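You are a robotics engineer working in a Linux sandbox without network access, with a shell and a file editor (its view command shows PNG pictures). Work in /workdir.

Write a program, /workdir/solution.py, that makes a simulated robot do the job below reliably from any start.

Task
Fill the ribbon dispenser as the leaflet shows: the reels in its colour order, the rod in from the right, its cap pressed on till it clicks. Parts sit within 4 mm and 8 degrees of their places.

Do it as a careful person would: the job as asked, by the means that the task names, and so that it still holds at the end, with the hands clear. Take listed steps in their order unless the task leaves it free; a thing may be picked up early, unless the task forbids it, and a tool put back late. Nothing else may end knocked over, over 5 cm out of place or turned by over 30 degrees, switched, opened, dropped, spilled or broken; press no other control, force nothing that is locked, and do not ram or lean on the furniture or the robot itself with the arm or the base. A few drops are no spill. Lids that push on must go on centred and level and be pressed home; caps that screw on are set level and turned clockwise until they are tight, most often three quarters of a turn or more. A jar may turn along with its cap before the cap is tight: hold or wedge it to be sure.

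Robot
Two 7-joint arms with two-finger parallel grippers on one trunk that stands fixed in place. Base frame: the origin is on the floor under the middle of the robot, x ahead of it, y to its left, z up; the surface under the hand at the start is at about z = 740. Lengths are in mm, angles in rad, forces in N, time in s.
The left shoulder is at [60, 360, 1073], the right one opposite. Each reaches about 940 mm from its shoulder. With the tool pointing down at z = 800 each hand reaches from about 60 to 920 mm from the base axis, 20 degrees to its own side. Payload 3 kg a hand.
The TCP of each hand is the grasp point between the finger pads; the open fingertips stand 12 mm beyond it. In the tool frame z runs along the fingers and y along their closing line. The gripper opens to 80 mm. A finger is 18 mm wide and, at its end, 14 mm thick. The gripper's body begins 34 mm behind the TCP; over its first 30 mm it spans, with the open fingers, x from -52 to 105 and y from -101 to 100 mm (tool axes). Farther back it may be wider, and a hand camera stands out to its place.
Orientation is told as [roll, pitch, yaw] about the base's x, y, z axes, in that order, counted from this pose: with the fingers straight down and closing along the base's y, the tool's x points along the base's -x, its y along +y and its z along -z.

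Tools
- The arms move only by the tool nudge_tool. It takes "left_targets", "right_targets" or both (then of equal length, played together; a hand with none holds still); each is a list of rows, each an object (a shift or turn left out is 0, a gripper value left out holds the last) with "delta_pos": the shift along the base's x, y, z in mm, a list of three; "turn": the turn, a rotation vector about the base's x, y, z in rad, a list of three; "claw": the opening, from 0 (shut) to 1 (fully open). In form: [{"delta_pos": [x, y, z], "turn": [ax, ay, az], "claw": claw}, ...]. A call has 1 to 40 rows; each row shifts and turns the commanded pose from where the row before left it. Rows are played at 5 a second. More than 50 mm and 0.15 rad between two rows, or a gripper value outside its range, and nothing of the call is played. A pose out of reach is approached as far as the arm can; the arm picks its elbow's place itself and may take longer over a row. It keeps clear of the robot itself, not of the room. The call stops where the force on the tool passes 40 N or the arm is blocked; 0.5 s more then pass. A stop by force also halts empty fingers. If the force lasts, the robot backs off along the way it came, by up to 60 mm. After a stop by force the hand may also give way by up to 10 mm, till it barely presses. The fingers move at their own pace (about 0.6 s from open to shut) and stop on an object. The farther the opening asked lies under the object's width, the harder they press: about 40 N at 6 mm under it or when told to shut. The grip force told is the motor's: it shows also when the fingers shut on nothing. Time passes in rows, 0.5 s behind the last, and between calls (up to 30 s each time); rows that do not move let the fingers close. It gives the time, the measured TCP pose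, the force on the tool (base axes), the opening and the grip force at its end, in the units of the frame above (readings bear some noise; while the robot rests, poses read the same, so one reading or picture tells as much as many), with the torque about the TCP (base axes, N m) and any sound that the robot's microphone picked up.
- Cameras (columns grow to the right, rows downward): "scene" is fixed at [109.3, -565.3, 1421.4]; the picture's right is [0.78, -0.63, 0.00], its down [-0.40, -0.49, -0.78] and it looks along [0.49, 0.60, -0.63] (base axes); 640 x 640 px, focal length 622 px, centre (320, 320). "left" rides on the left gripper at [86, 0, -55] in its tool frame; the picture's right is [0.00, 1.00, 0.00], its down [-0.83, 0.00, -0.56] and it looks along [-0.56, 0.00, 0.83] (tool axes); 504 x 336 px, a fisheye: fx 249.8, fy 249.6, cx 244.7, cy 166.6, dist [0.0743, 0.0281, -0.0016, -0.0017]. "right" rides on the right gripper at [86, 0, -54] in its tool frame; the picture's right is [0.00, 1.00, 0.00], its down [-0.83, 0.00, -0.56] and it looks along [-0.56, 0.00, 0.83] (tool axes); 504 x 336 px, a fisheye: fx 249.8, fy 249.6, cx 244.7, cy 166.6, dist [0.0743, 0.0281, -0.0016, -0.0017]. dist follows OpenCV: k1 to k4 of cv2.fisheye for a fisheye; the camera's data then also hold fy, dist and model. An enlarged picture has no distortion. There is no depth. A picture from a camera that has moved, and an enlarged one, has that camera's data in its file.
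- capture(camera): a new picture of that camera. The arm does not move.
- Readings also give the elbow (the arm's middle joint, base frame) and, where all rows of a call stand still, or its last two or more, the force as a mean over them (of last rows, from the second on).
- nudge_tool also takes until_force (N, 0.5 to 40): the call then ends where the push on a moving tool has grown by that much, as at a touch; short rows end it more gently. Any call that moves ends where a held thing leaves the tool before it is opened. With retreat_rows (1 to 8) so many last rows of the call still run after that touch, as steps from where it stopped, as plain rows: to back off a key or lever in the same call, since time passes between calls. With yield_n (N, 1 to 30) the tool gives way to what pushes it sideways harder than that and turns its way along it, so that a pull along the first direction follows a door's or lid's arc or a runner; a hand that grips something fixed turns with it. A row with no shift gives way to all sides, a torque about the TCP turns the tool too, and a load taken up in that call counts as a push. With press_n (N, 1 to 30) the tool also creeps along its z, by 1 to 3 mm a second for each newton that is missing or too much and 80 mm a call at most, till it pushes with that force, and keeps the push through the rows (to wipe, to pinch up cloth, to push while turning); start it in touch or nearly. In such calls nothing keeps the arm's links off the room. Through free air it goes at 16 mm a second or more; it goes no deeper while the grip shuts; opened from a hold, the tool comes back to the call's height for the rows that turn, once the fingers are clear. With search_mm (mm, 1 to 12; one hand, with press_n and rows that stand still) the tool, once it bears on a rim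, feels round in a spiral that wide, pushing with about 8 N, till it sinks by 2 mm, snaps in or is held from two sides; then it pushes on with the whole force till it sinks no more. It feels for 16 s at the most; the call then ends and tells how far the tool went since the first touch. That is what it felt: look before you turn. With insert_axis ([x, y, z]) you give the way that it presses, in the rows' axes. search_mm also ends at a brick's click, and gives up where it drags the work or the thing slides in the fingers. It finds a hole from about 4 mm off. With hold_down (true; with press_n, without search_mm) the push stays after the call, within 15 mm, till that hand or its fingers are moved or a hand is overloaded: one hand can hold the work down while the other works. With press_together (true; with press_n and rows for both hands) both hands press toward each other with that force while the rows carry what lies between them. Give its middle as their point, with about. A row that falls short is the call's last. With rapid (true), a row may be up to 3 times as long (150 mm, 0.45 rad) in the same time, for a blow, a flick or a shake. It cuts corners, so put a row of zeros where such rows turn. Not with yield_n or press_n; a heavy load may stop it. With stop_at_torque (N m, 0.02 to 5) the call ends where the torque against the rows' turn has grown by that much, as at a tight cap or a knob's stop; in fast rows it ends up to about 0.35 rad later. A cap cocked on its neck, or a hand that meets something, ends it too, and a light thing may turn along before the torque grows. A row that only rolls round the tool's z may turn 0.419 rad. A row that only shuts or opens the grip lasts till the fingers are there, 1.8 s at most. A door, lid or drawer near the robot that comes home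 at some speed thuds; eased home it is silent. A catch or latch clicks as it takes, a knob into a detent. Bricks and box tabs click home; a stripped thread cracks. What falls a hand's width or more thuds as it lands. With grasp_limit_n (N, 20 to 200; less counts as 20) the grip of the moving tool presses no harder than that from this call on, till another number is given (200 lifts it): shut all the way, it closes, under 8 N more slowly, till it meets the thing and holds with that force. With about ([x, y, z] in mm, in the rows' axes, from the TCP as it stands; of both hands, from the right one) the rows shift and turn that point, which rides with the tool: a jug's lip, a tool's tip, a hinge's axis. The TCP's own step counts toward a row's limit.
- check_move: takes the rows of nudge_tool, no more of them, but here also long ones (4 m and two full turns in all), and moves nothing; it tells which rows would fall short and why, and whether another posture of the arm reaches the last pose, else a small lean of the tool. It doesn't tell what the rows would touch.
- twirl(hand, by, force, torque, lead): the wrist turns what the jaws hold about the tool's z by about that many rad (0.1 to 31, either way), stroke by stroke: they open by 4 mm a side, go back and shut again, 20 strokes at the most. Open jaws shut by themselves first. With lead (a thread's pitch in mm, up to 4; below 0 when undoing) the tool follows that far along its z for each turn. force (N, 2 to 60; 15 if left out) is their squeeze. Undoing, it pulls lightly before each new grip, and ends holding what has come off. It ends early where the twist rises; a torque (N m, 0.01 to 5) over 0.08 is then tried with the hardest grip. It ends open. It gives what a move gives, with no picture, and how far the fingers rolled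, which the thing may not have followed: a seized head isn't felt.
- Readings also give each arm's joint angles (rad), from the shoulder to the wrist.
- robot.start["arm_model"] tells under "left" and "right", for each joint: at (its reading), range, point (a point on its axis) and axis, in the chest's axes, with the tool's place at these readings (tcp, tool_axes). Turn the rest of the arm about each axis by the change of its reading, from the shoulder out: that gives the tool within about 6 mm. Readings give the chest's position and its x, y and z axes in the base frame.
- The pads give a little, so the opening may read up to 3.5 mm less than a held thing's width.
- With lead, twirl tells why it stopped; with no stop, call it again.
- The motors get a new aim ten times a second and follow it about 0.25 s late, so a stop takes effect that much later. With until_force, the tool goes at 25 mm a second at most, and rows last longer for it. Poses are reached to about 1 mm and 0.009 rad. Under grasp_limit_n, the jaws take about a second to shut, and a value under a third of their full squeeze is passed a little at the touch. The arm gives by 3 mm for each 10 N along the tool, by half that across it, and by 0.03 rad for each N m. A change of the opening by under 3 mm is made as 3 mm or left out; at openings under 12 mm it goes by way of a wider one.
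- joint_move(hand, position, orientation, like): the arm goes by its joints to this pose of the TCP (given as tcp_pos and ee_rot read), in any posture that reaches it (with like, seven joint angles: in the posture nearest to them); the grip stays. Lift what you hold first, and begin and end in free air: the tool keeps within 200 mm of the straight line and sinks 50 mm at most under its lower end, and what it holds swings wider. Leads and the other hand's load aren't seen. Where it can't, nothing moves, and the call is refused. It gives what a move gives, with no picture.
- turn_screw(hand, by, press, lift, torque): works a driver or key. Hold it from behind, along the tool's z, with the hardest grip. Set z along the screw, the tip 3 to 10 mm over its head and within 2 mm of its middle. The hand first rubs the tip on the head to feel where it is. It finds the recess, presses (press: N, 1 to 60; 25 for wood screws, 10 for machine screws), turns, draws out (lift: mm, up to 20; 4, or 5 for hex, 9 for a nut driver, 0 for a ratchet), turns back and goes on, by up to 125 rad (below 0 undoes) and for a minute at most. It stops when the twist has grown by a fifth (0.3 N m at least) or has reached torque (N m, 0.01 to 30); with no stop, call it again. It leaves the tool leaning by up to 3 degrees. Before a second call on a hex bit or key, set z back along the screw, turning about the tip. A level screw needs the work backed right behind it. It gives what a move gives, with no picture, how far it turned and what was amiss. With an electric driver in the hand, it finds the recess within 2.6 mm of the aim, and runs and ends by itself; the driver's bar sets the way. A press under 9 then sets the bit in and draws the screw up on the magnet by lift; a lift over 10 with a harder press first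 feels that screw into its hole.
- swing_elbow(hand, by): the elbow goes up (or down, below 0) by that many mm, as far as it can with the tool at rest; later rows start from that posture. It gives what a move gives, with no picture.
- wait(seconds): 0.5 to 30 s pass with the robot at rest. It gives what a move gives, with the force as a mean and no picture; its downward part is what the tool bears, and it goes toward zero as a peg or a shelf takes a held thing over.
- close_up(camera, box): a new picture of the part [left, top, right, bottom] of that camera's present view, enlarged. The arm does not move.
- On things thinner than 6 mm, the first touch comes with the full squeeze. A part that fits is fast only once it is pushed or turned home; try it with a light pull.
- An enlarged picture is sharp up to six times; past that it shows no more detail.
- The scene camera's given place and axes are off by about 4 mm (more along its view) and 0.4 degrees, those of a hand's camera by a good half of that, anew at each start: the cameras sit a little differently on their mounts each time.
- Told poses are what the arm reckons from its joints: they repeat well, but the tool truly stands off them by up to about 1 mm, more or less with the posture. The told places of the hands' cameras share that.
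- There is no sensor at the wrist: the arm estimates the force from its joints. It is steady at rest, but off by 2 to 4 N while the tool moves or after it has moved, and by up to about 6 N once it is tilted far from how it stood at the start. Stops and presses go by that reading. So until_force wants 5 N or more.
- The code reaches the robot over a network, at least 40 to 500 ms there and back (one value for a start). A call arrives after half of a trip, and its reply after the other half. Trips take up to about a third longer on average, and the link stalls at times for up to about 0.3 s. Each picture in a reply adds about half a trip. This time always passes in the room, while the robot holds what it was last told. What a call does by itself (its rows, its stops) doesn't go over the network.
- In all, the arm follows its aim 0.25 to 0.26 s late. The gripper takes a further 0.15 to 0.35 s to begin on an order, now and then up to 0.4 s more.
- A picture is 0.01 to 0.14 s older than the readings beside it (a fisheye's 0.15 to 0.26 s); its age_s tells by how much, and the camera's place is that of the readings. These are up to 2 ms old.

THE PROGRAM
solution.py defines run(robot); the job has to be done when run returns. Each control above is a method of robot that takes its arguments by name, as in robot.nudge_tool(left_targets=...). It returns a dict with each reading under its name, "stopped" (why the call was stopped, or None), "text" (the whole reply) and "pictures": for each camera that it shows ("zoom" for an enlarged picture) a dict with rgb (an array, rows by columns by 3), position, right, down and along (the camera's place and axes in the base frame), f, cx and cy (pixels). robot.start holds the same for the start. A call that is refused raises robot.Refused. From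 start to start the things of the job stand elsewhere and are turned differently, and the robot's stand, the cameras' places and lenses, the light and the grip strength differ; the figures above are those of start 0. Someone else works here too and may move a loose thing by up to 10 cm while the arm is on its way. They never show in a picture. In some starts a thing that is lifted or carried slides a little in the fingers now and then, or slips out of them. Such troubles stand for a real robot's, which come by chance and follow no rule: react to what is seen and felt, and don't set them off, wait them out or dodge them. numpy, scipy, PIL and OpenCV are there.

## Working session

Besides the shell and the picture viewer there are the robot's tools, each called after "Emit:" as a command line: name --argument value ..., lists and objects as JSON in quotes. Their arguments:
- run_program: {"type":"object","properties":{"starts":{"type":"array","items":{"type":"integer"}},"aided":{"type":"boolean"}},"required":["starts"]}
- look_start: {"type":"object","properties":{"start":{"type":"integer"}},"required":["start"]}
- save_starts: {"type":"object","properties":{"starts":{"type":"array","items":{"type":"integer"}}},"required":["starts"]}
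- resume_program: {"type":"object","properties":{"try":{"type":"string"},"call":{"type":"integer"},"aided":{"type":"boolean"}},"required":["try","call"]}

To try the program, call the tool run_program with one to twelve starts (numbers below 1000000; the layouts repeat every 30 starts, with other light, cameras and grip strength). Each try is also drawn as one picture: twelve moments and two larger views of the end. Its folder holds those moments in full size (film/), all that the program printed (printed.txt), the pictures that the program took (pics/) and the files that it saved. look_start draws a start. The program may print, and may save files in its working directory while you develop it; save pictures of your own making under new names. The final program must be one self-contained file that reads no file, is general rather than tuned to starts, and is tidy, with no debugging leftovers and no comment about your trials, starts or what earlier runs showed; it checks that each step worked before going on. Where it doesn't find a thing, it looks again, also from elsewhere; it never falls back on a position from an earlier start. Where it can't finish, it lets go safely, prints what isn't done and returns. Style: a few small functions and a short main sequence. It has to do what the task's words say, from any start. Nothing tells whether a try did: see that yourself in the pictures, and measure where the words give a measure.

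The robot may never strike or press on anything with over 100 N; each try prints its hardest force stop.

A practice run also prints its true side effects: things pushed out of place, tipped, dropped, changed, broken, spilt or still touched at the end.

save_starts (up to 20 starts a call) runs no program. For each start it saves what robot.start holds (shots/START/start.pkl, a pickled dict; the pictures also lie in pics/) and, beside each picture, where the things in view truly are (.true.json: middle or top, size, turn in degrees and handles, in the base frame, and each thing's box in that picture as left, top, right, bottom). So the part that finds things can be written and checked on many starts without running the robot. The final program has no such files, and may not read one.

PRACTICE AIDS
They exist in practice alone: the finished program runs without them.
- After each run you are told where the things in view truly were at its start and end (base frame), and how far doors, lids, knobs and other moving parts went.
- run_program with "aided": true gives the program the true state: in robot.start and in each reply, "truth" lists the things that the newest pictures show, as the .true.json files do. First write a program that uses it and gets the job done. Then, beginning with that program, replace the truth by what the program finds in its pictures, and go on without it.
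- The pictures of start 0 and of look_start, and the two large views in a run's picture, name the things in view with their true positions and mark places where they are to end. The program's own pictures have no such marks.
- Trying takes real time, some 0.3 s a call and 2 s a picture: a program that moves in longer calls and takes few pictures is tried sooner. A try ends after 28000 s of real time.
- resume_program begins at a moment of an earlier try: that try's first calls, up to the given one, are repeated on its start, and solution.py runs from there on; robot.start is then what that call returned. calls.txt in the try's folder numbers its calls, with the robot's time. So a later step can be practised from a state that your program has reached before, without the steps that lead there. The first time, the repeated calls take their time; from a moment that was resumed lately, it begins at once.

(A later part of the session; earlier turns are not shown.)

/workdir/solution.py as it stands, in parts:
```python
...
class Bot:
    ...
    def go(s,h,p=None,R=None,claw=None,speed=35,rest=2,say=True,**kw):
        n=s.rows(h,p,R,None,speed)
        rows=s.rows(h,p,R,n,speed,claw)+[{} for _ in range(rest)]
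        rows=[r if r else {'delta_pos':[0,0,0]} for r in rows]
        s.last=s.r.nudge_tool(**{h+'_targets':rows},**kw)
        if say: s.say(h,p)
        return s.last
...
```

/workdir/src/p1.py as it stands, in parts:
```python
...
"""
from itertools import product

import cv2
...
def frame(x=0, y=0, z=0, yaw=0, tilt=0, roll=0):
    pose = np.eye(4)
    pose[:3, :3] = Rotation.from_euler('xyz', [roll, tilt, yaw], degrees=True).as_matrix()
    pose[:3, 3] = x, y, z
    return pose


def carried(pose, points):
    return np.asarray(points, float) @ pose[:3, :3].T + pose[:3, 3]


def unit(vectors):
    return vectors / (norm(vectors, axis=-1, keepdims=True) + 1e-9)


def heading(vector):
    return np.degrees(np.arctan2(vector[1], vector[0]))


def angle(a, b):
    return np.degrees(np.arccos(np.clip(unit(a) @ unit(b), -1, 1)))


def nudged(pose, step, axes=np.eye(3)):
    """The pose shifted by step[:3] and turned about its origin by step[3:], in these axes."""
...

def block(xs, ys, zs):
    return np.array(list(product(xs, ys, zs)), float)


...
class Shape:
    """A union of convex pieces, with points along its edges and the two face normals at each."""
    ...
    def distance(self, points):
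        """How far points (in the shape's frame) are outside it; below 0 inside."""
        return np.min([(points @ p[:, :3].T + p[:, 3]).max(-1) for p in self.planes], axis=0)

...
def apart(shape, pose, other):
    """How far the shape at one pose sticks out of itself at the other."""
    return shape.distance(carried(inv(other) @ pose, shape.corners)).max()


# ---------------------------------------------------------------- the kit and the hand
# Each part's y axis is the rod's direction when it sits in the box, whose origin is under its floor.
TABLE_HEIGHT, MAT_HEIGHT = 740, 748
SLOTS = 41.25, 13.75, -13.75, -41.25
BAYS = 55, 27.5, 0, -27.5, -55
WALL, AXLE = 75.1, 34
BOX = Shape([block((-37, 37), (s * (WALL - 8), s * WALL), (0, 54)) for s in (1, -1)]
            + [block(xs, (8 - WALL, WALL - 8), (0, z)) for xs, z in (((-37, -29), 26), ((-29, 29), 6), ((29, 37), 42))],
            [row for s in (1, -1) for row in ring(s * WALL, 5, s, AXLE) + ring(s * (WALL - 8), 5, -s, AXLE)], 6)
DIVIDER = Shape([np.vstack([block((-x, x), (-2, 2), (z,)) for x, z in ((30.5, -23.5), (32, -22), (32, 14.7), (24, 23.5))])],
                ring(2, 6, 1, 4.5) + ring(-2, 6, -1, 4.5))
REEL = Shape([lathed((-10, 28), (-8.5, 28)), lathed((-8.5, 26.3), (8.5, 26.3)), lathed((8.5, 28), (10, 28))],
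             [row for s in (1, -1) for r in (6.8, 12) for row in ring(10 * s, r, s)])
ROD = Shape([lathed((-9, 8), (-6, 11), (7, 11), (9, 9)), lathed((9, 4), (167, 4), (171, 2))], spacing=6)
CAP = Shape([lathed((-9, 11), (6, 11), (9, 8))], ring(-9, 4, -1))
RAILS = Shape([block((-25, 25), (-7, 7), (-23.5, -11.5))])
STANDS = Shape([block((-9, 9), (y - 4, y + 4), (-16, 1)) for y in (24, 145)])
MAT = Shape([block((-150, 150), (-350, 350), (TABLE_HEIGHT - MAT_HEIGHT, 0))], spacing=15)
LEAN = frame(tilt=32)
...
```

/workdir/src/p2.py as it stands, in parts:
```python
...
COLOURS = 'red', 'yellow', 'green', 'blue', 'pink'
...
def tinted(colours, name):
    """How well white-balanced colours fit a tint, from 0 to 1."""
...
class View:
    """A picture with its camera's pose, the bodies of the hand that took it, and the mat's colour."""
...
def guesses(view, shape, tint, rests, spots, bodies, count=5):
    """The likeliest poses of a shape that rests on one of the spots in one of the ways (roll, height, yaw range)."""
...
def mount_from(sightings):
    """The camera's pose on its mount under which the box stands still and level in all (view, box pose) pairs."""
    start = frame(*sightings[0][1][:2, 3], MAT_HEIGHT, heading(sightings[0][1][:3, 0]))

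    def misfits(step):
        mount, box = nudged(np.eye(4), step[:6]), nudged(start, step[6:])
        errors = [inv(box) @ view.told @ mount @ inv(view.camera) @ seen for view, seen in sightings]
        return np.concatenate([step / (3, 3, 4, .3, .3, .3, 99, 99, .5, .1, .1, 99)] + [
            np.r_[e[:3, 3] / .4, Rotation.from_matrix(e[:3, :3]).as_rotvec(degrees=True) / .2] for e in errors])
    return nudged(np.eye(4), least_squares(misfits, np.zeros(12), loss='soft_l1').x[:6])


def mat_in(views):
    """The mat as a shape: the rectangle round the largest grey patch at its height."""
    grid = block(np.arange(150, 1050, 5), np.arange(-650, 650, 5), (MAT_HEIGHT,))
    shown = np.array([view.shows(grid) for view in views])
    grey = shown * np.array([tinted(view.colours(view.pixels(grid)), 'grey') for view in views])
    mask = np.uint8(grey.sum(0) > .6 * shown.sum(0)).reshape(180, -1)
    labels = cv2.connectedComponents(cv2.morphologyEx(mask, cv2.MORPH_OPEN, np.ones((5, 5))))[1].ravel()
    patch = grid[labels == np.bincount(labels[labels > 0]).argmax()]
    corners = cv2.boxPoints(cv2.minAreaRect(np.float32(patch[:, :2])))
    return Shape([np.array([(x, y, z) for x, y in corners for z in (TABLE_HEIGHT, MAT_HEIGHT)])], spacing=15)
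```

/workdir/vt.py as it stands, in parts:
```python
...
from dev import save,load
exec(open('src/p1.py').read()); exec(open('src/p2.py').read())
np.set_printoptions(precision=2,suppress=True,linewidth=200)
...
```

```bash
cd /workdir; python - <<'E'
s=open('src/p1.py').read()
s=s.replace("""from itertools import product
""","""from itertools import islice, permutations, product
""")
s=s.replace('''def carried(pose, points):''','''def figures(pose):
    """The six numbers from which frame makes this pose."""
    turns = np.arctan2(pose[1, 0], pose[0, 0]), -np.arcsin(np.clip(pose[2, 0], -1, 1)), np.arctan2(*pose[2, 1:3])
    return np.r_[pose[:3, 3], np.degrees(turns)]


def steps(start, end, pace):
    """Poses on the way from start to end, at most pace mm and a sixth as many degrees apart."""
    a, b = figures(start), figures(end)
    count = 1 + int(max(norm(b[:3] - a[:3]), 6 * norm(b[3:] - a[3:])) / pace)
    return [frame(*values) for values in np.linspace(a, b, count + 1)[1:]]


def carried(pose, points):''')
s=s.replace('''def heading(vector):
    return np.degrees(np.arctan2(vector[1], vector[0]))


def angle(a, b):
    return np.degrees(np.arccos(np.clip(unit(a) @ unit(b), -1, 1)))


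''','')
s=s.replace('''def block(xs, ys, zs):''','''def levelled(pose):
    """The pose with its y axis made exactly upright or level, if it nearly is."""
    axis = pose[:3, 1]
    turn = np.degrees(np.cross(axis, unit(axis * ((0, 0, 1) if abs(axis[2]) > .7 else (1, 1, 0)))))
    return nudged(pose, np.r_[0, 0, 0, turn]) if norm(turn) < 20 else pose


def block(xs, ys, zs):''')
s=s.replace('''# ---------------------------------------------------------------- the kit and the hand''','''def clear(bodies, others, margin):
    """Whether all (shape, pose) pairs of one list keep this far from those of the other."""
    for (a, here), (b, there) in product(bodies, others):
        between = inv(there) @ here
        if b.distance(carried(between, a.middle)) < a.radius + margin and min(
                b.distance(carried(between, a.points)).min(), a.distance(carried(inv(between), b.points)).min()) < margin:
            return False
    return True


# ---------------------------------------------------------------- the kit and the hand''')
i=s.index("MAT = Shape(")
s=s[:i]+'''LEAN = frame(tilt=31)
LEAFLET = Shape([np.vstack([carried(LEAN, block((0,), (-210, 210), (3, 312))), block((185,), (-200, 200), (0,))])],
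                spacing=12)
BANDS = [carried(LEAN, block((0,), np.arange(-3, 4) - 85 - 20.7 * k, np.arange(40, 65, 3))) for k in range(5)]

# A hand's frame has its origin at the TCP; with the fingers straight down its axes are the base's.
FINGERS = [Shape([np.vstack([block((-9, 9), (0, 14 * s), (-12, 8)), block((-11, 11), (4 * s, 27 * s), (34,))])])
           for s in (1, -1)]
PALM = Shape([np.vstack([block((-15, 15), (-102, 102), (34,)), block((-30, 30), (-102, 102), (100,))])], spacing=10)
WRIST = Shape([block((28, 50.5), (-14, 14), (41.5, 90)), block((-105, -68), (-16, 16), (50, 90)),
               block((-55, 55), (-75, 75), (100, 240))], spacing=10)


def hand_bodies(hand, gap):
    """The shapes of a hand with their poses; its own camera sees all but the last."""
    return [(FINGERS[0], hand @ frame(y=gap / 2)), (FINGERS[1], hand @ frame(y=-gap / 2)), (PALM, hand), (WRIST, hand)]
'''
open('src/p1.py','w').write(s)
s=open('src/p2.py').read()
s=s.replace("MAT_HEIGHT, heading(sightings[0][1][:3, 0]))","MAT_HEIGHT, figures(sightings[0][1])[3])")
s=s.replace('''    return Shape([np.array([(x, y, z) for x, y in corners for z in (TABLE_HEIGHT, MAT_HEIGHT)])], spacing=15)''','''    return Shape([np.array([(x, y, z) for x, y in corners for z in (0, 2000)])], spacing=2000)''')
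s=s.replace('''"""The mat as a shape: the rectangle round the largest grey patch at its height."""''','''"""The space over the mat: a column on the rectangle round the largest grey patch at its height."""''')
open('src/p2.py','w').write(s)
E
cat > src/p3.py <<'E'


# ---------------------------------------------------------------- the arms

class Mishap(Exception):
    """A step went otherwise than planned."""


STILL = {'delta_pos': [0, 0, 0]}


class Arm:
    """One arm with its gripper and camera, and the part that it holds."""

    def __init__(self, robot, name, side):
        self.robot, self.name, self.side = robot, name, side
        self.mount, self.grey, self.held, self.held_gap = np.eye(4), 100, None, 0
        self.home = frame(420, 400 * side, 1000)
        self.read(robot.start)
        self.first_view, self.first_pose = View(robot.start['pictures'][name]), self.pose

    def read(self, reply):
        self.pose = frame(*reply[self.name + '_tcp_pos'], *np.degrees(reply[self.name + '_ee_rot'][::-1]))
        self.gap, self.force = reply[self.name + '_finger_gap'], np.array(reply[self.name + '_contact_force'])
        if self.held and self.gap < max(1.5, self.held_gap - 8):
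            raise Mishap(f'the {self.held.name} slipped from the fingers')

    def strain(self, hand):
        """How awkward a pose of the hand is for this arm; infinite if it is out of its range."""
        yaw, tilt, roll = figures(hand)[3:]
        reach = norm(carried(hand, (0, 0, 210)) - (60, 360 * self.side, 1073))
        if not (340 < reach < 800 and -135 < yaw * self.side < 110 and -45 < tilt < 70 and abs(roll) < 25):
            return np.inf
        return ((reach - 560) / 170) ** 4 + (yaw / 60) ** 2 + (tilt / 40) ** 2 + (roll / 5) ** 2

    def rows(self, poses, pace):
        """Rows that lead through the poses, with a short rest at each."""
        rows, last = [], self.pose
        for end in poses:
            for pose in steps(last, end, pace):
                turn = Rotation.from_matrix(pose[:3, :3] @ last[:3, :3].T).as_rotvec()
                rows.append({'delta_pos': (pose - last)[:3, 3].tolist(), 'turn': turn.tolist()})
                last = pose
            rows.append(STILL)
        return rows

    def reaches(self, *poses):
        reply = self.robot.check_move(**{self.name + '_targets': self.rows(poses, 150)})
        return not reply.get(self.name + ' hand would fall short')

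    def play(self, rows, **options):
        for first in range(0, len(rows), 40):
            reply = self.robot.nudge_tool(**{self.name + '_targets': rows[first:first + 40]}, **options)
            self.read(reply)
            if reply['stopped']:
                break
        return reply

    def move(self, *poses, pace=35):
        stopped = self.play(self.rows(poses, pace) + [STILL])['stopped']
        if stopped or apart(FINGERS[0], self.pose, poses[-1]) > 6:
            raise Mishap(stopped or f'the {self.name} hand fell short')

    def aim(self, hand, point=(0, 0, 0)):
        """Makes a short move that brings a point of the hand's frame exactly to its place."""
        self.move(hand, pace=10)
        for _ in range(3):
            error = carried(hand, point) - carried(self.pose, point)
            if norm(error) < .35:
                break
            self.move(nudged(self.pose, error))

    def feel(self, hand, pace, force=8):
        """Moves slowly to a pose, or up to a touch; tells how far is left."""
        reply = self.play(self.rows([hand], pace), until_force=force)
        return norm((hand - self.pose)[:3, 3]) if reply['stopped'] else 0

    def open(self, gap):
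        self.play([{'claw': gap / 80}, STILL, STILL])

    def look(self, points=None):
        """The camera's whole view, or a close-up of these points."""
        if points is None:
            picture = self.robot.capture(camera=self.name)['pictures'][self.name]
        else:
            size = np.array(self.first_view.image.shape[1::-1])
            pixels = np.clip(self.pixels(points), 0, size)
            half = np.clip(.6 * np.ptp(pixels, axis=0).max() + 12, 42, size.min() / 2)
            middle = np.clip((pixels.min(0) + pixels.max(0)) / 2, half, size - half)
            box = [round(value) for value in (*(middle - half), *(middle + half))]
            picture = self.robot.close_up(camera=self.name, box=box)['pictures']['zoom']
        return View(picture, self.mount, self.grey, hand_bodies(self.pose, self.gap)[:-1])

    def pixels(self, points):
        return self.first_view.pixels(carried(self.first_pose @ inv(self.pose) , points))
E
```

```text
(no output)
```

```bash
cd /workdir; python - <<'E'
s=open('src/p3.py').read()
s=s.replace('''        if self.held and self.gap < max(1.5, self.held_gap - 8):
            raise Mishap(f'the {self.held.name} slipped from the fingers')
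''','''        if self.held and self.gap < max(1.5, self.held_gap - 8):
            part, self.held = self.held, None
            part.place(part.pose, known=False)
            raise Mishap(f'the {part.name} slipped from the fingers')
''').replace("inv(self.pose) , points","inv(self.pose), points")
open('src/p3.py','w').write(s)
E
cat > src/p4.py <<'E'


# ---------------------------------------------------------------- the parts and their grips

class Part:
    """A thing with its believed pose, which may ride with an arm or with the box.

    rests: how it can lie, as (roll, height of its middle, range of yaw); wobble: how far it may tilt from that.
    turns: the turns that leave it looking the same. grips: hand poses in its frame that can put it into the box.
    tips: such poses that can tip it over, each with the rest that it then takes.
    """

    def __init__(self, name, shape, tint, rests, wobble=.1, turns=(), grips=(), tips=()):
        self.name, self.shape, self.tint, self.rests, self.wobble, self.turns = name, shape, tint, rests, wobble, turns
        self.lies = [frame(z=height, roll=roll) for roll, height, _ in rests]
        shifts = [(inv(lie) @ frame(z=max(13.5, lie[2, 3]), yaw=90), lie) for lie in self.lies]
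        self.ways = [[(grip, None) for grip in grips], [(grip, self.lies[k]) for grip, k in tips], shifts]
        self.place(frame(600, 0, MAT_HEIGHT), known=False)

    def place(self, pose, carrier=None, known=True):
        self.carrier, self.known = carrier, known
        self.local = inv(carrier.pose) @ pose if carrier else pose

    @property
    def pose(self):
        return self.carrier.pose @ self.local if self.carrier else self.local

    @property
    def middle(self):
        return carried(self.pose, self.shape.middle)

    def width(self, grip):
        return np.ptp(self.shape.corners @ grip[:3, 1])

    def opening(self, grip):
        return min(79, self.width(grip) + 16)


FLIPS = np.eye(4), frame(yaw=180)
SPINS = [frame(tilt=spin) for spin in range(0, 360, 15)]
ROD_GRIP = frame(y=-6.5, z=2, yaw=-90, tilt=45)


def new_divider():
    return Part('divider', DIVIDER, 'wood', [(0, 23.5, 180), (90, 2, 360)], 2, FLIPS,
                [frame(z=19.5, tilt=tilt) for tilt in (0, -15, -25)], [(frame(y=13.5, z=3, yaw=90, tilt=62), 0)])


def new_reel(colour):
    return Part(colour + ' reel', REEL, colour, [(0, 28, 180), (90, 10, 0)], 6, [a @ b for a in FLIPS for b in SPINS],
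                [frame(tilt=tilt) @ frame(z=28) for tilt in (0, -20)], [(frame(y=6.5, z=1, yaw=90, tilt=62), 0)])


def new_rod():
    return Part('rod', ROD, 'wood', [(0, 13, 360)], 2, SPINS, [ROD_GRIP])


def new_cap():
    return Part('cap', CAP, 'black', [(0, 11, 360), (90, 9, 0), (-90, 9, 0)], .1, SPINS,
                [frame(y=7.5, yaw=90, tilt=61), frame(y=7.5, z=3, yaw=90, tilt=45)],
                [(frame(y=-15, z=5, yaw=-90, tilt=50), 0)])


# ---------------------------------------------------------------- the bench: room to move, and finding things

HOVER = frame(z=60)
SIGHT = frame(25, 0, 110)
STATIONS = [frame(x, side * y, 205) for x, y in ((-130, 130), (65, 200), (-130, 380), (65, 420)) for side in (1, -1)]
LIKELY, SURE = .35, .55


def cheapest(options):
    """The (cost, ...) options of finite cost without their costs, the cheapest first."""
    return [option[1:] for option in sorted(options, key=lambda option: option[0]) if option[0] < np.inf]


class Bench:
    """What is known of the things on the table, and the means to look at them."""

    def __init__(self, robot):
        self.robot, self.arms = robot, [Arm(robot, 'left', 1), Arm(robot, 'right', -1)]
        self.box = Part('dispenser', BOX, 'white', [(0, 27, 90)])
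        self.leaflet = Part('leaflet', LEAFLET, 'white', [(0, LEAFLET.middle[2] + TABLE_HEIGHT - MAT_HEIGHT, 50)])
        self.dividers, self.rod, self.cap = [new_divider() for _ in SLOTS], new_rod(), new_cap()
        self.reels = {colour: new_reel(colour) for colour in COLOURS}
        self.parts = [self.box, self.leaflet, *self.dividers, *self.reels.values(), self.rod, self.cap]
        self.holders, self.active = [], self.arms[0]
        self.mat = Shape([block((350, 900), (-350, 350), (0, 2000))], spacing=2000)

    def other(self, arm):
        return self.arms[arm is self.arms[0]]

    def bodies(self, but=None):
        return self.holders + [(part.shape, part.pose) for part in self.parts if part.known and part is not but]

    def sunk(self, bodies):
        """How far the bodies reach under the mat or the table."""
        points = np.vstack([carried(pose, shape.corners) for shape, pose in bodies])
        return (np.where(self.mat.distance(points) < 5, MAT_HEIGHT, TABLE_HEIGHT) - points[:, 2]).max()

    def travel(self, arm, hand):
        """Goes up, over at the lowest height that is clear for the hand and its load, and down."""
        others = self.bodies(arm.held) + hand_bodies(self.other(arm).pose, self.other(arm).gap)
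        for height in max(arm.pose[2, 3], hand[2, 3]) + np.arange(0, 250, 20):
            up, over = (frame(z=height - pose[2, 3]) @ pose for pose in (arm.pose, hand))
            way = (hand_bodies(pose, arm.gap) + ([(arm.held.shape, pose @ arm.held.local)] if arm.held else [])
                   for pose in [up, *steps(up, over, 25)])
            if all(self.sunk(bodies) < -10 and clear(bodies, others, 10) for bodies in way):
                return arm.move(up, over, hand)
        raise Mishap(f'the {arm.name} hand has no free way')

    def use(self, arm):
        """Sends the other arm out of the way."""
        self.active, idle = arm, self.other(arm)
        if norm(idle.pose - idle.home) > 20:
            self.travel(idle, idle.home)

    def visit(self, hands):
        """Takes an arm to one after another of these poses that is free, the easiest first."""
        options = [(arm.strain(hand) + norm(arm.pose - hand) / 200, arm, hand) for arm in self.arms for hand in hands]
        for arm, hand in cheapest(options):
            if clear(hand_bodies(hand, arm.gap), self.bodies(), 20):
                self.use(arm)
                if arm.reaches(hand):
                    self.travel(arm, hand)
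                    yield arm

    def match(self, view, part, pose, width):
        spread = width, width, 3, part.wobble, part.wobble, min(10, 60 * width / part.shape.radius)
        return refine(view, part.shape, part.tint, pose, spread, self.bodies(part))

    def likenesses(self, view, part, margin, within=np.inf):
        """(pose, quality) of what looks like the part, up to margin off the mat and within this of its last place."""
        step = 1.4 * part.shape.grain
        spots = block(np.arange(250, 1100, step), np.arange(-650, 650, step), (MAT_HEIGHT,))
        spots = spots[(self.mat.distance(spots) < margin) & (norm((spots - part.middle)[:, :2], axis=1) < within)]
        spots[self.mat.distance(spots) > 5, 2] = TABLE_HEIGHT
        poses = guesses(view, part.shape, part.tint, part.rests, spots, self.bodies(part))
        fits = [self.match(view, part, pose, part.shape.grain) for pose in poses]
        return sorted((fit for fit in fits if fit[1] > LIKELY and clear([(part.shape, fit[0])], self.bodies(part), -4)),
                      key=lambda fit: -fit[1])

    def watch(self, arm, part):
        """Measures a part anew in a close-up from where the arm is; tells whether it was there."""
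        view = arm.look(carried(part.pose, part.shape.corners))
        fits = [self.match(view, part, part.pose, 3)]
        if fits[0][1] < .75 and not part.carrier:
            fits += self.likenesses(view, part, np.inf, 30)
        pose, quality = max(fits, key=lambda fit: fit[1])
        if quality > SURE:
            part.place(pose, part.carrier)
        return quality > SURE

    def inspect(self, part):
        """Looks closely for a part where it is believed to be, from up to three sides."""
        if self.active.sees(part.middle) and self.watch(self.active, part):
            return True
        hands = [frame(*part.middle, yaw, tilt) @ SIGHT for yaw in (0, 45, -45, 90, -90) for tilt in (0, -25)]
        return any(self.watch(arm, part) for arm in islice(self.visit(hands), 2))

    def overviews(self, near):
        """Whole views from where the arm is and then from all over the table, the nearest first."""
        yield self.active.look()
        for hand in sorted((self.box.pose @ station for station in STATIONS), key=lambda pose: norm(pose[:3, 3] - near)):
            for arm in islice(self.visit([hand]), 1):
                yield arm.look()

    def locate(self, part, views=()):
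        """Confirms where a part is, or else searches the mat and then the table for it."""
        if part.known and self.inspect(part):
            return
        last = part.pose
        for margin in 10 if part.tint == 'wood' else 150, 500:
            part.place(last, known=False)
            for view in chain(views, self.overviews(part.middle)):
                for pose, _ in self.likenesses(view, part, margin)[:2]:
                    part.place(pose)
                    if self.inspect(part):
                        return
                    part.place(last, known=False)
        raise Mishap(f'the {part.name} cannot be found')


# ---------------------------------------------------------------- getting to know the bench

def glimpse(bench, part, hands):
    """Finds a large part in a whole view from one of these poses; gives the arm that saw it."""
    for arm in bench.visit(hands):
        fits = bench.likenesses(arm.look(), part, 400 if part is bench.leaflet else 0)
        if fits and fits[0][1] > SURE:
            part.place(fits[0][0])
            return arm
    raise Mishap(f'the {part.name} cannot be found')


def calibrate(bench, arm):
    """Learns from views of the box how the arm's camera sits and how it shows the mat's grey."""
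    box, sightings = bench.box, []
    bench.use(arm)
    for yaw, tilt in (0, -15), (0, 0), (0, 20), (70, 10), (-70, 10):
        hand = box.pose @ frame(z=30, yaw=yaw, tilt=tilt) @ SIGHT
        if arm.strain(hand) < np.inf and arm.reaches(hand):
            bench.travel(arm, hand)
            if not sightings:
                view, mat = arm.look(), carried(box.pose, block(np.arange(-75, -45, 3), np.arange(-60, 60, 3), (0,)))
                arm.grey = arm.grey * np.median(view.colours(view.pixels(mat)), axis=0)
            view = arm.look(carried(box.pose, BOX.corners))
            pose, quality = refine(view, BOX, 'white', box.pose, (5, 5, 5, 1, 1, 2))
            if quality > SURE:
                sightings.append((view, pose))
    if len(sightings) < 3:
        raise Mishap('the dispenser is not where it was seen')
    arm.mount = mount_from(sightings)
    view, pose = sightings[-1]
    box.place(frame(*(view.told @ arm.mount @ inv(view.camera) @ pose)[:2, 3], MAT_HEIGHT, figures(pose)[3]))


def read_order(bench):
    """The reels' colours from left to right, as the leaflet's view from above shows them."""
    leaflet = bench.leaflet
    for y in 0, -80, 80:
        arm = glimpse(bench, leaflet, [bench.box.pose @ frame(x, y, 230, tilt=-30) for x in (-60, -140)])
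        view = arm.look(carried(leaflet.pose, np.vstack(BANDS)))
        options = []
        for shift in range(-12, 13, 2):
            colours = view.colours(view.pixels(carried(leaflet.pose @ frame(y=shift), BANDS)))
            shares = {colour: tinted(colours, colour).mean(1) for colour in COLOURS}
            options += [(min(shares[colour][k] for k, colour in enumerate(order)), order)
                        for order in permutations(COLOURS)]
        share, order = max(options)
        if share > .5:
            return order
    raise Mishap('the leaflet cannot be read')


def survey(bench):
    """Finds every thing and gives the order of the colours."""
    for arm in bench.arms:
        bench.travel(arm, frame(420, 200 * arm.side, 1000, tilt=-10))
    for arm in bench.arms:
        pixels = arm.look().lens['rgb'][:200].reshape(-1, 3)
        arm.grey = np.percentile(pixels[np.ptp(pixels, axis=1) < .3 * pixels.max(1)], 40, axis=0)
    glimpse(bench, bench.box, [frame(420, y, 1000, tilt=-10) for y in (200, 0, -200)])
    for arm in bench.arms:
        calibrate(bench, arm)
    order = read_order(bench)
    views = [arm.look() for station in STATIONS[:4] for arm in islice(bench.visit([bench.box.pose @ station]), 1)]
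    bench.mat = mat_in(views)
    for part in bench.parts[2:]:
        bench.locate(part, views)
        if part in (*bench.dividers, bench.rod):
            bench.holders.append((STANDS if part is bench.rod else RAILS, part.pose))
    return order
E
cat > src/p5.py <<'E'


# ---------------------------------------------------------------- taking and putting down

def hand_for(bench, part, pose, grip):
    """The hand's pose for a grip on the part at this pose, raised if it would touch the mat."""
    hand = levelled(pose) @ grip
    return frame(z=max(0, 1.3 + bench.sunk(hand_bodies(hand, part.opening(grip))))) @ hand


def has_room(bench, part, pose, grip, margin):
    hand = hand_for(bench, part, pose, grip)
    return (hand[2, 3] - (levelled(pose) @ grip)[2, 3] < 5
            and clear(hand_bodies(hand, part.opening(grip)), bench.bodies(part), margin))


def holds(bench, part, pose, ways, goal):
    """The arm, the part's pose, the grip and the next rest of each of these ways that is open, the easiest first."""
    options = [(arm.strain(levelled(pose) @ turn @ grip) + (arm.strain(goal @ grip) if lie is None else 0),
                arm, pose @ turn, grip, lie) for arm, turn, (grip, lie) in product(bench.arms, part.turns, ways)]
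    for margin in 8, 2:
        yield from (option for option in cheapest(options) if has_room(bench, part, *option[1:3], margin))


def free_spots(bench, arm, part, grip, lies):
    """Poses on the mat where the arm can put the part down, the nearest and easiest first."""
    places = block(np.arange(300, 900, 20), np.arange(-500, 500, 20), (MAT_HEIGHT,))
    turns = [frame(yaw=yaw) @ lie for yaw in range(0, 360, 30) for lie in lies]
    spots = [nudged(turn, place) for place in places[bench.mat.distance(places) < -35] for turn in turns]
    for spot, in cheapest((arm.strain(spot @ grip) + norm((spot - part.pose)[:2, 3]) / 80, spot) for spot in spots):
        if (bench.mat.distance(carried(spot, part.shape.corners)).max() < -15
                and clear([(part.shape, spot)], bench.bodies(part), 20) and has_room(bench, part, spot, grip, 10)):
            yield spot


def plan(bench, part, goal):
    """An arm and a grip that take the part to its goal, or else to a spot where it lies better for that."""
    for rank, ways in enumerate(part.ways):
        for arm, pose, grip, lie in islice(holds(bench, part, part.pose, ways, goal), 8):
            spots = [goal] if lie is None else (
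                spot for spot in islice(free_spots(bench, arm, part, grip, [lie]), 30)
                if any(holds(bench, part, spot, sum(part.ways[:rank], []), goal)))
            for spot in islice(spots, 2):
                bench.use(arm)
                hand = hand_for(bench, part, pose, grip)
                if arm.reaches(HOVER @ hand, hand, HOVER @ hand, HOVER @ spot @ grip, spot @ grip):
                    part.place(pose)
                    return arm, grip, None if lie is None else spot
    raise Mishap(f'there is no way to take the {part.name}')


def take(bench, arm, part, grip):
    """Looks at the part once more from above it, then feels down to it and grips it."""
    hand = hand_for(bench, part, part.pose, grip)
    bench.travel(arm, HOVER @ hand)
    arm.open(part.opening(grip))
    if not bench.watch(arm, part) or apart(FINGERS[0], hand_for(bench, part, part.pose, grip), hand) > 10:
        raise Mishap(f'the {part.name} has moved')
    hand = hand_for(bench, part, part.pose, grip)
    arm.aim(HOVER @ hand)
    if arm.feel(hand, 5) > 3:
        raise Mishap(f'the fingers met something on the way to the {part.name}')
    arm.aim(hand)
    arm.play([{'claw': 0}] + 3 * [STILL])
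    if not max(1.5, part.width(grip) - 6) < arm.gap < part.width(grip) + 3:
        arm.open(part.opening(grip))
        raise Mishap(f'the fingers missed the {part.name}')
    part.place(levelled(part.pose), arm)
    part.local[1, 3], arm.held, arm.held_gap = 0, part, arm.gap


def check_hold(bench, arm):
    """Measures how the part sits in the fingers now."""
    part, axes, fits = arm.held, arm.pose[:3, :3], []
    view = arm.look(carried(part.pose, part.shape.corners))
    for pitch in 0, 15, -15, 30, -30:
        start = nudged(part.pose, (0, 0, 0, 0, pitch, 0), axes)
        fits.append(refine(view, part.shape, part.tint, start, (4, .7, 4, 1, 6, 1), bench.bodies(part), axes))
        if fits[-1][1] > .7:
            break
    pose, quality = max(fits, key=lambda fit: fit[1])
    if quality < .45:
        raise Mishap(f'the {part.name} does not sit in the fingers as it should')
    part.place(pose, arm)


def release(arm, pose, carrier=None):
    """Opens the fingers, leaving the part at this pose, and lifts them clear."""
    part, arm.held = arm.held, None
    part.place(pose, carrier)
    arm.open(min(80, arm.gap + 11))
    arm.move(HOVER @ arm.pose)


def put_down(bench, arm, spot):
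    part, above = arm.held, frame(z=20)
    bench.travel(arm, above @ spot @ inv(part.local))
    check_hold(bench, arm)
    hand = spot @ inv(part.local)
    if bench.sunk(hand_bodies(hand, arm.gap)) > 2 or arm.strain(hand) == np.inf:
        raise Mishap(f'the {part.name} has turned in the fingers')
    arm.move(above @ hand)
    arm.feel(frame(z=-5) @ hand, 1.5, 6)
    release(arm, spot)


# ---------------------------------------------------------------- putting in

def follow_box(bench, arm):
    """Measures the box with this arm's camera; tells how far it has moved since it was last seen."""
    box, last = bench.box, bench.box.pose
    if not bench.watch(arm, box):
        fits = bench.likenesses(arm.look(), box, 50, 150)
        if not fits:
            raise Mishap('the dispenser is not where it was seen')
        box.place(fits[0][0])
    return apart(BOX, box.pose, last)


def hover_over(bench, arm, place):
    """Carries the part to above a place in the box's frame, and measures the box and the part there."""
    for _ in range(3):
        bench.travel(arm, HOVER @ bench.box.pose @ place @ inv(arm.held.local))
        if follow_box(bench, arm) < 8:
            return check_hold(bench, arm)
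    raise Mishap('the dispenser does not stay in its place')


def lower_in(bench, arm, seat):
    """Lowers a divider or a reel as far as the fingers have room, and lets go."""
    part = arm.held
    for _ in range(3):
        hover_over(bench, arm, seat)
        hand = bench.box.pose @ seat @ inv(part.local)
        arm.aim(HOVER @ hand, part.local[:3, 3])
        for _ in range(30):
            if not clear(hand_bodies(hand, arm.gap + 11), bench.bodies(part), 1.5):
                hand = frame(z=1) @ hand
        if arm.feel(hand, 2.5) < 3:
            return release(arm, bench.box.pose @ seat, bench.box)
    raise Mishap(f'the {part.name} does not go in')


def thread_in(bench, arm, seat):
    """Pushes the rod in bit by bit while the other hand's camera watches it and the box, which a jam would shift."""
    rod, box, watcher = arm.held, bench.box, bench.other(arm)
    bench.travel(watcher, box.pose @ frame(-140, -30, 125, tilt=-30))
    follow_box(bench, watcher)

    def hand_at(short):
        return box.pose @ seat @ frame(y=-short) @ inv(rod.local)

    def short_of_seat():
        view = watcher.look(carried(rod.pose, ROD.corners))
        pose, quality = refine(view, ROD, 'wood', rod.pose, (2, .3, 2, .1, 3, .1), bench.bodies(rod), arm.pose[:3, :3])
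        if quality > LIKELY:
            rod.place(pose, arm)
        return -(inv(box.pose @ seat) @ rod.pose)[1, 3]

    if clear([(ROD, rod.pose)], [(BOX, box.pose)], 0):
        bench.travel(arm, hand_at(185))
        check_hold(bench, arm)
    jams = 0
    for _ in range(16):
        jammed = follow_box(bench, watcher) > 4
        short, jams = short_of_seat(), jams + jammed
        if short < 1.5:
            return release(arm, rod.pose, box)
        if jams > 3:
            break
        short += 12 * jammed
        arm.aim(hand_at(short), carried(rod.local, (0, max(0, min(171, short)), 0)))
        arm.feel(hand_at(max(-1, 168 if short > 175 else short - (18 if jammed or short > 160 else 30))), 3, 10)
    arm.feel(hand_at(185), 4, 20)
    raise Mishap('the rod does not go in')


def squeeze(bench, step):
    """Moves both hands along the rod toward each other."""
    shift = step / 3 * bench.box.pose[:3, 1]
    reply = bench.robot.nudge_tool(**{arm.name + '_targets': 3 * [{'delta_pos': (-arm.side * shift).tolist()}] + [STILL]
                                      for arm in bench.arms})
    for arm in bench.arms:
        arm.read(reply)


def press_on(bench, arm, seat):
    """Presses the cap onto the rod's tip till it clicks, while the other hand holds the rod's head."""
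    cap, box, backer, before = arm.held, bench.box, bench.other(arm), seat @ frame(y=20)
    hover_over(bench, arm, before)
    arm.move(box.pose @ before @ inv(cap.local))
    take(bench, backer, bench.rod, ROD_GRIP)
    for _ in range(3):
        follow_box(bench, arm)
        check_hold(bench, arm)
        arm.aim(box.pose @ before @ inv(cap.local), cap.local[:3, 3])
        idle, arm.clicked = arm.force, False
        arm.feel(box.pose @ seat @ frame(y=-8) @ inv(cap.local), 1.2)
        for _ in range(20):
            if not arm.clicked and (arm.force - idle) @ box.pose[:3, 1] < 28:
                squeeze(bench, 1.5)
        clicked = arm.clicked
        for _ in range(20):
            if (arm.force - idle) @ box.pose[:3, 1] > 4:
                squeeze(bench, -1.5)
        if clicked:
            release(backer, bench.rod.pose, box)
            return release(arm, box.pose @ seat, box)
        arm.feel(box.pose @ before @ inv(cap.local), 3, 15)
    raise Mishap('the cap does not click')


# ---------------------------------------------------------------- the job

def let_go(bench):
    """Frees both hands: a part stays in the box if it is in it, and else is put down on the mat."""
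    for arm in reversed(bench.arms):
        try:
            if arm.held and not clear([(arm.held.shape, arm.held.pose)], [(BOX, bench.box.pose)], 1.5):
                release(arm, arm.held.pose, bench.box)
            if arm.held:
                for spot in islice(free_spots(bench, arm, arm.held, inv(arm.held.local), arm.held.lies), 1):
                    put_down(bench, arm, spot)
        except Mishap as mishap:
            print('While putting down:', mishap)
        if arm.held:
            arm.feel(frame(z=TABLE_HEIGHT - arm.pose[2, 3]) @ arm.pose, 3, 6)
            release(arm, arm.held.pose)


def fit(bench, part, seat, put_in):
    """Brings a part to its seat in the box, trying again till the pictures show it there."""
    for _ in range(10):
        try:
            arm, grip, spot = plan(bench, part, bench.box.pose @ seat)
            take(bench, arm, part, grip)
            if spot is None:
                put_in(bench, arm, seat)
            else:
                put_down(bench, arm, spot)
        except Mishap as mishap:
            print('Trying again:', mishap)
            let_go(bench)
        if part.carrier:
            bench.locate(bench.box)
        bench.locate(part)
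        if apart(part.shape, part.pose, bench.box.pose @ seat) < 3:
            return part.place(part.pose, bench.box)
    raise Mishap(f'the {part.name} does not come to its place')


def run(robot):
    bench, left = Bench(robot), ['everything']
    try:
        order = survey(bench)
        jobs = [(divider, frame(y=y, z=29.5), lower_in) for divider, y in zip(bench.dividers, SLOTS)]
        jobs += [(bench.reels[colour], frame(y=y, z=AXLE), lower_in) for colour, y in zip(order, BAYS)]
        jobs += [(bench.rod, frame(y=-WALL - 9, z=AXLE), thread_in), (bench.cap, frame(y=WALL + 9, z=AXLE), press_on)]
        left = [job[0].name for job in jobs]
        for job in jobs:
            fit(bench, *job)
            left.pop(0)
        print('The dispenser is filled:', ', '.join(order))
    except (Mishap, robot.Refused) as mishap:
        print(f'Stopped because {mishap}. Not done:', ', '.join(left))
        let_go(bench)
    for arm in bench.arms:
        bench.travel(arm, arm.home)
E
python - <<'E'
s=open('/workdir/src/p1.py').read()
s=s.replace("from itertools import islice,","from itertools import chain, islice,")
open('/workdir/src/p1.py','w').write(s)
s=open('/workdir/src/p3.py').read()
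s=s.replace("self.mount, self.grey, self.held, self.held_gap = np.eye(4), 100, None, 0","self.mount, self.grey, self.held, self.held_gap, self.clicked = np.eye(4), 100, None, 0, False")
s=s.replace("""        if self.held and self.gap <""","""        self.clicked |= any(sound in reply.get('text', '') for sound in ('snap', 'click'))
        if self.held and self.gap <""")
s+='''
    def sees(self, point):
        """Whether a point is near the camera and well inside its view."""
        return (norm(point - self.pose[:3, 3]) < 150
                and (abs(self.pixels(point) - (250, 150)) < (130, 110)).all())
'''
open('/workdir/src/p3.py','w').write(s)
E
cat > src/shim.py <<'E'


# ======================= dev shim
import sys as _sys, time as _time, os as _os, pickle as _pk, builtins as _bi, traceback as _tb
np.set_printoptions(precision=1, suppress=True, linewidth=250)
_log = open('log.txt', 'w', buffering=1); _st = dict(t=0, truth=[], n=0, pic=0, bench=None); _t0 = _time.time()
def L(*a): _bi.print('[%d t%.0f cpu%.0f]' % (_st['n'], _st['t'], _time.process_time()), *a, file=_log)
def print(*a): L('PRINT', *a); _bi.print(*a)
class _R:
    def __init__(s, r): s.r = r; s.start = r.start; s.Refused = r.Refused
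    def __getattr__(s, k):
        def f(**kw):
            r = getattr(s.r, k)(**kw); _st['n'] += 1; _st['t'] = r.get('t', _st['t'])
            if r.get('truth'): _st['truth'] = r['truth']
            if k in ('capture', 'close_up'): _st['pic'] = _st['n']
            x = [l for l in r['text'].split('\n') if any(w in l for w in ('heard', 'stopped', 'reach', 'short'))]
            if x: L(k, [a for a in kw if 'targets' in a], ' | '.join(x)[:260], *[(h, r.get(h + '_tcp_pos'), r.get(h + '_contact_force'), r.get(h + '_finger_gap')) for h in ('left', 'right') if h + '_targets' in kw])
            return r
        return f
_NM = {BOX: 'ribbon dispenser', LEAFLET: 'ribbon dispenser leaflet', ROD: 'wooden rod', CAP: 'end cap', DIVIDER: 'divider', REEL: 'ribbon reel'}
def _err(shape, pose):
    c = carried(pose, shape.middle); T = [t for t in _st['truth'] if t['name'] == _NM[shape]]
    if not T: return ''
    t = min(T, key=lambda t: norm(c - t['centre'])); return 'err %s (y%s t%s)' % (c - t['centre'], t['yaw'], t['tilt'])
_fits = []; _refine = refine; _saved = []
def refine(view, shape, tint, pose, spread, bodies=(), axes=np.eye(3)):
    p, q = _refine(view, shape, tint, pose, spread, bodies, axes); _fits.append((view, shape, tint, pose, p, q, spread, list(bodies), axes)); return p, q
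def _report(tag):
    if not _fits: return
    view, shape, tint, p0, p, q, spread, bodies, axes = max(_fits, key=lambda f: f[5]); n = getattr(view, 'n', 0)
    L(tag, 'pic', n, _NM[shape].split()[-1], tint, 'q', ' '.join('%.2f' % f[5] for f in _fits), 'at', figures(p), 'moved %.1f' % apart(shape, p, p0), _err(shape, p))
    names = {id(v): k for k, v in globals().items() if isinstance(v, Shape)}; names.update({id(f): 'FINGERS[%d]' % k for k, f in enumerate(FINGERS)})
    _saved.append(dict(tag=tag, n=n, shape=names[id(shape)], tint=tint, p0=_fits[0][3], p=p, q=q, spread=_fits[0][6], axes=axes, mount=inv(view.told) @ view.camera, grey=view.grey0,
                       bodies=[(names[id(a)], b) for a, b in bodies], hand=[(names[id(a)], b) for a, b in view.bodies], truth=_st['truth']))
    _fits.clear()
_look = Arm.look
def _look2(s, *a):
    _report('fit'); v = _look(s, *a); v.n = _st['pic']; v.grey0 = s.grey; return v
Arm.look = _look2
def _wrap(owner, name, before=None, after=None):
    f = owner[name] if isinstance(owner, dict) else getattr(owner, name)
    def g(*a, **k):
        if before: before(*a)
        try: r = f(*a, **k)
        except Mishap as m:
            _report(name); L('MISHAP in', name, m); raise
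        if after: after(r, *a)
        return r
    owner.__setitem__(name, g) if isinstance(owner, dict) else setattr(owner, name, g)
G = globals()
_wrap(Bench, 'watch', after=lambda r, b, arm, part: _report('watch ' + arm.name + (' ok' if r else ' FAIL')))
_wrap(Bench, 'likenesses', after=lambda r, b, v, part, *a: (_report('search') if len(a) < 2 or a[1] > 30 else None))
_wrap(Bench, 'locate', before=lambda b, part, *a: L('locate', part.name))
_wrap(Bench, '__init__', after=lambda r, b, *a: _st.update(bench=b))
_wrap(G, 'check_hold', after=lambda r, b, arm: (_report('hold'), L('  grip', figures(inv(arm.held.local)), 'gap', arm.gap)))
_wrap(G, 'calibrate', after=lambda r, b, arm: (_report('fit'), L('mount', arm.name, figures(arm.mount), 'grey', arm.grey, 'box', figures(b.box.pose))))
_wrap(G, 'read_order', after=lambda r, b: L('order', r))
_wrap(G, 'mat_in', after=lambda r, v: L('mat', r.corners[::2, :2].tolist()))
_wrap(G, 'plan', after=lambda r, b, part, goal: L('PLAN', part.name, r[0].name, 'hand', figures(hand_for(b, part, part.pose, r[1])), 'to', figures((goal if r[2] is None else r[2]) @ r[1]), 'final' if r[2] is None else 'regrasp'))
_wrap(G, 'take', after=lambda r, b, arm, part, grip: L('took', part.name, 'gap', arm.gap, figures(arm.pose)))
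_wrap(G, 'release', before=lambda arm, *a: (_report('fit'), L('release', figures(arm.pose), 'F', arm.force)))
_wrap(G, 'fit', after=lambda r, b, part, seat, f: L('SEATED', part.name, figures(part.local), 'apart %.1f' % apart(part.shape, part.local, seat)))
_wrap(G, 'squeeze', after=lambda r, b, step: L('squeeze', step, *[(a.pose[:3, 3], a.force) for a in b.arms]))
_wrap(Arm, 'aim', after=lambda r, arm, hand, point=(0, 0, 0): L('  aim', carried(arm.pose, point) - carried(hand, point), figures(inv(hand) @ arm.pose)[3:]))
_wrap(Arm, 'feel', after=lambda r, arm, hand, *a: L('  feel left %.1f' % r, (arm.pose - hand)[:3, 3], 'F', arm.force))
_wrap(Bench, 'travel')
_run = run
def run(robot):
    try: _run(_R(robot))
    except BaseException:
        L(_tb.format_exc()); raise
    finally:
        L('END real %.0f' % (_time.time() - _t0)); _pk.dump(_saved, open('fits.pkl', 'wb'))
E
cat > build.sh <<'E'
#!/bin/bash
cd /workdir
cat src/p1.py src/p2.py src/p3.py src/p4.py src/p5.py > final.py
if [ "$1" = final ]; then cp final.py solution.py; else cat final.py src/shim.py > solution.py; fi
python -c "import ast;ast.parse(open('solution.py').read())"; wc -l final.py
E
chmod +x build.sh; ./build.sh; cd /tmp && python -c "
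import sys; sys.path.insert(0,'/workdir'); import solution"
```

```text
1040 final.py
```

Emit:
run_program --starts '[0]' --aided true

```text
start 0: the program ran to its end; ended at 459 s after 282 calls; force stops 0; side effects: none; picture: runs/012_start0/film.png
truly, at the start (base frame, mm): divider middle [535.0, 255.0, 771.0], turned -90.0 degrees; divider middle [535.0, 213.0, 771.0], turned -90.0 degrees; divider middle [535.0, 171.0, 771.0], turned -90.0 degrees; divider middle [535.0, 129.0, 771.0], turned -90.0 degrees; ribbon reel middle [741.0, -283.0, 758.0], turned 152.0 degrees; ribbon reel middle [745.0, 142.0, 758.0], turned 136.0 degrees; ribbon reel middle [635.0, 235.0, 758.0], turned -90.0 degrees; ribbon reel middle [713.0, -182.0, 758.0], turned -3.0 degrees; ribbon reel middle [742.0, 267.0, 758.0], turned -56.0 degrees; wooden rod middle [535.0, -223.0, 764.0], turned -85.0 degrees; end cap middle [615.0, -134.0, 757.0], turned 65.0 degrees; ribbon dispenser middle [660.0, -25.0, 775.0], turned -90.0 degrees; ribbon dispenser board middle [620.0, -25.0, 752.0], turned -90.0 degrees; ribbon dispenser leaflet middle [935.0, 20.0, 873.0], turned -89.0 degrees
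truly, at the end (base frame, mm): divider middle [664.0, 18.0, 777.0], turned -89.0 degrees; divider middle [664.0, -10.0, 777.0], turned -89.0 degrees; divider middle [664.0, -37.0, 777.0], turned -90.0 degrees; divider middle [664.0, -65.0, 777.0], turned -90.0 degrees; ribbon reel middle [661.0, 31.0, 782.0], turned -179.0 degrees; ribbon reel middle [745.0, 142.0, 758.0], turned 136.0 degrees; ribbon reel middle [635.0, 235.0, 758.0], turned -90.0 degrees; ribbon reel middle [713.0, -182.0, 758.0], turned -3.0 degrees; ribbon reel middle [742.0, 267.0, 758.0], turned -56.0 degrees; wooden rod middle [535.0, -223.0, 764.0], turned -84.0 degrees; end cap middle [615.0, -134.0, 757.0], turned 65.0 degrees
Trying again: the red reel has moved
Trying again: the red reel has moved
Trying again: the red reel has moved
Trying again: there is no way to take the red reel
Trying again: there is no way to take the red reel
Trying again: there is no way to take the red reel
Trying again: there is no way to take the red reel
Trying again: there is no way to take the red reel
Stopped because the red reel does not come to its place. Not done: red reel, yellow reel, green reel, blue reel, pink reel, rod, cap
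```

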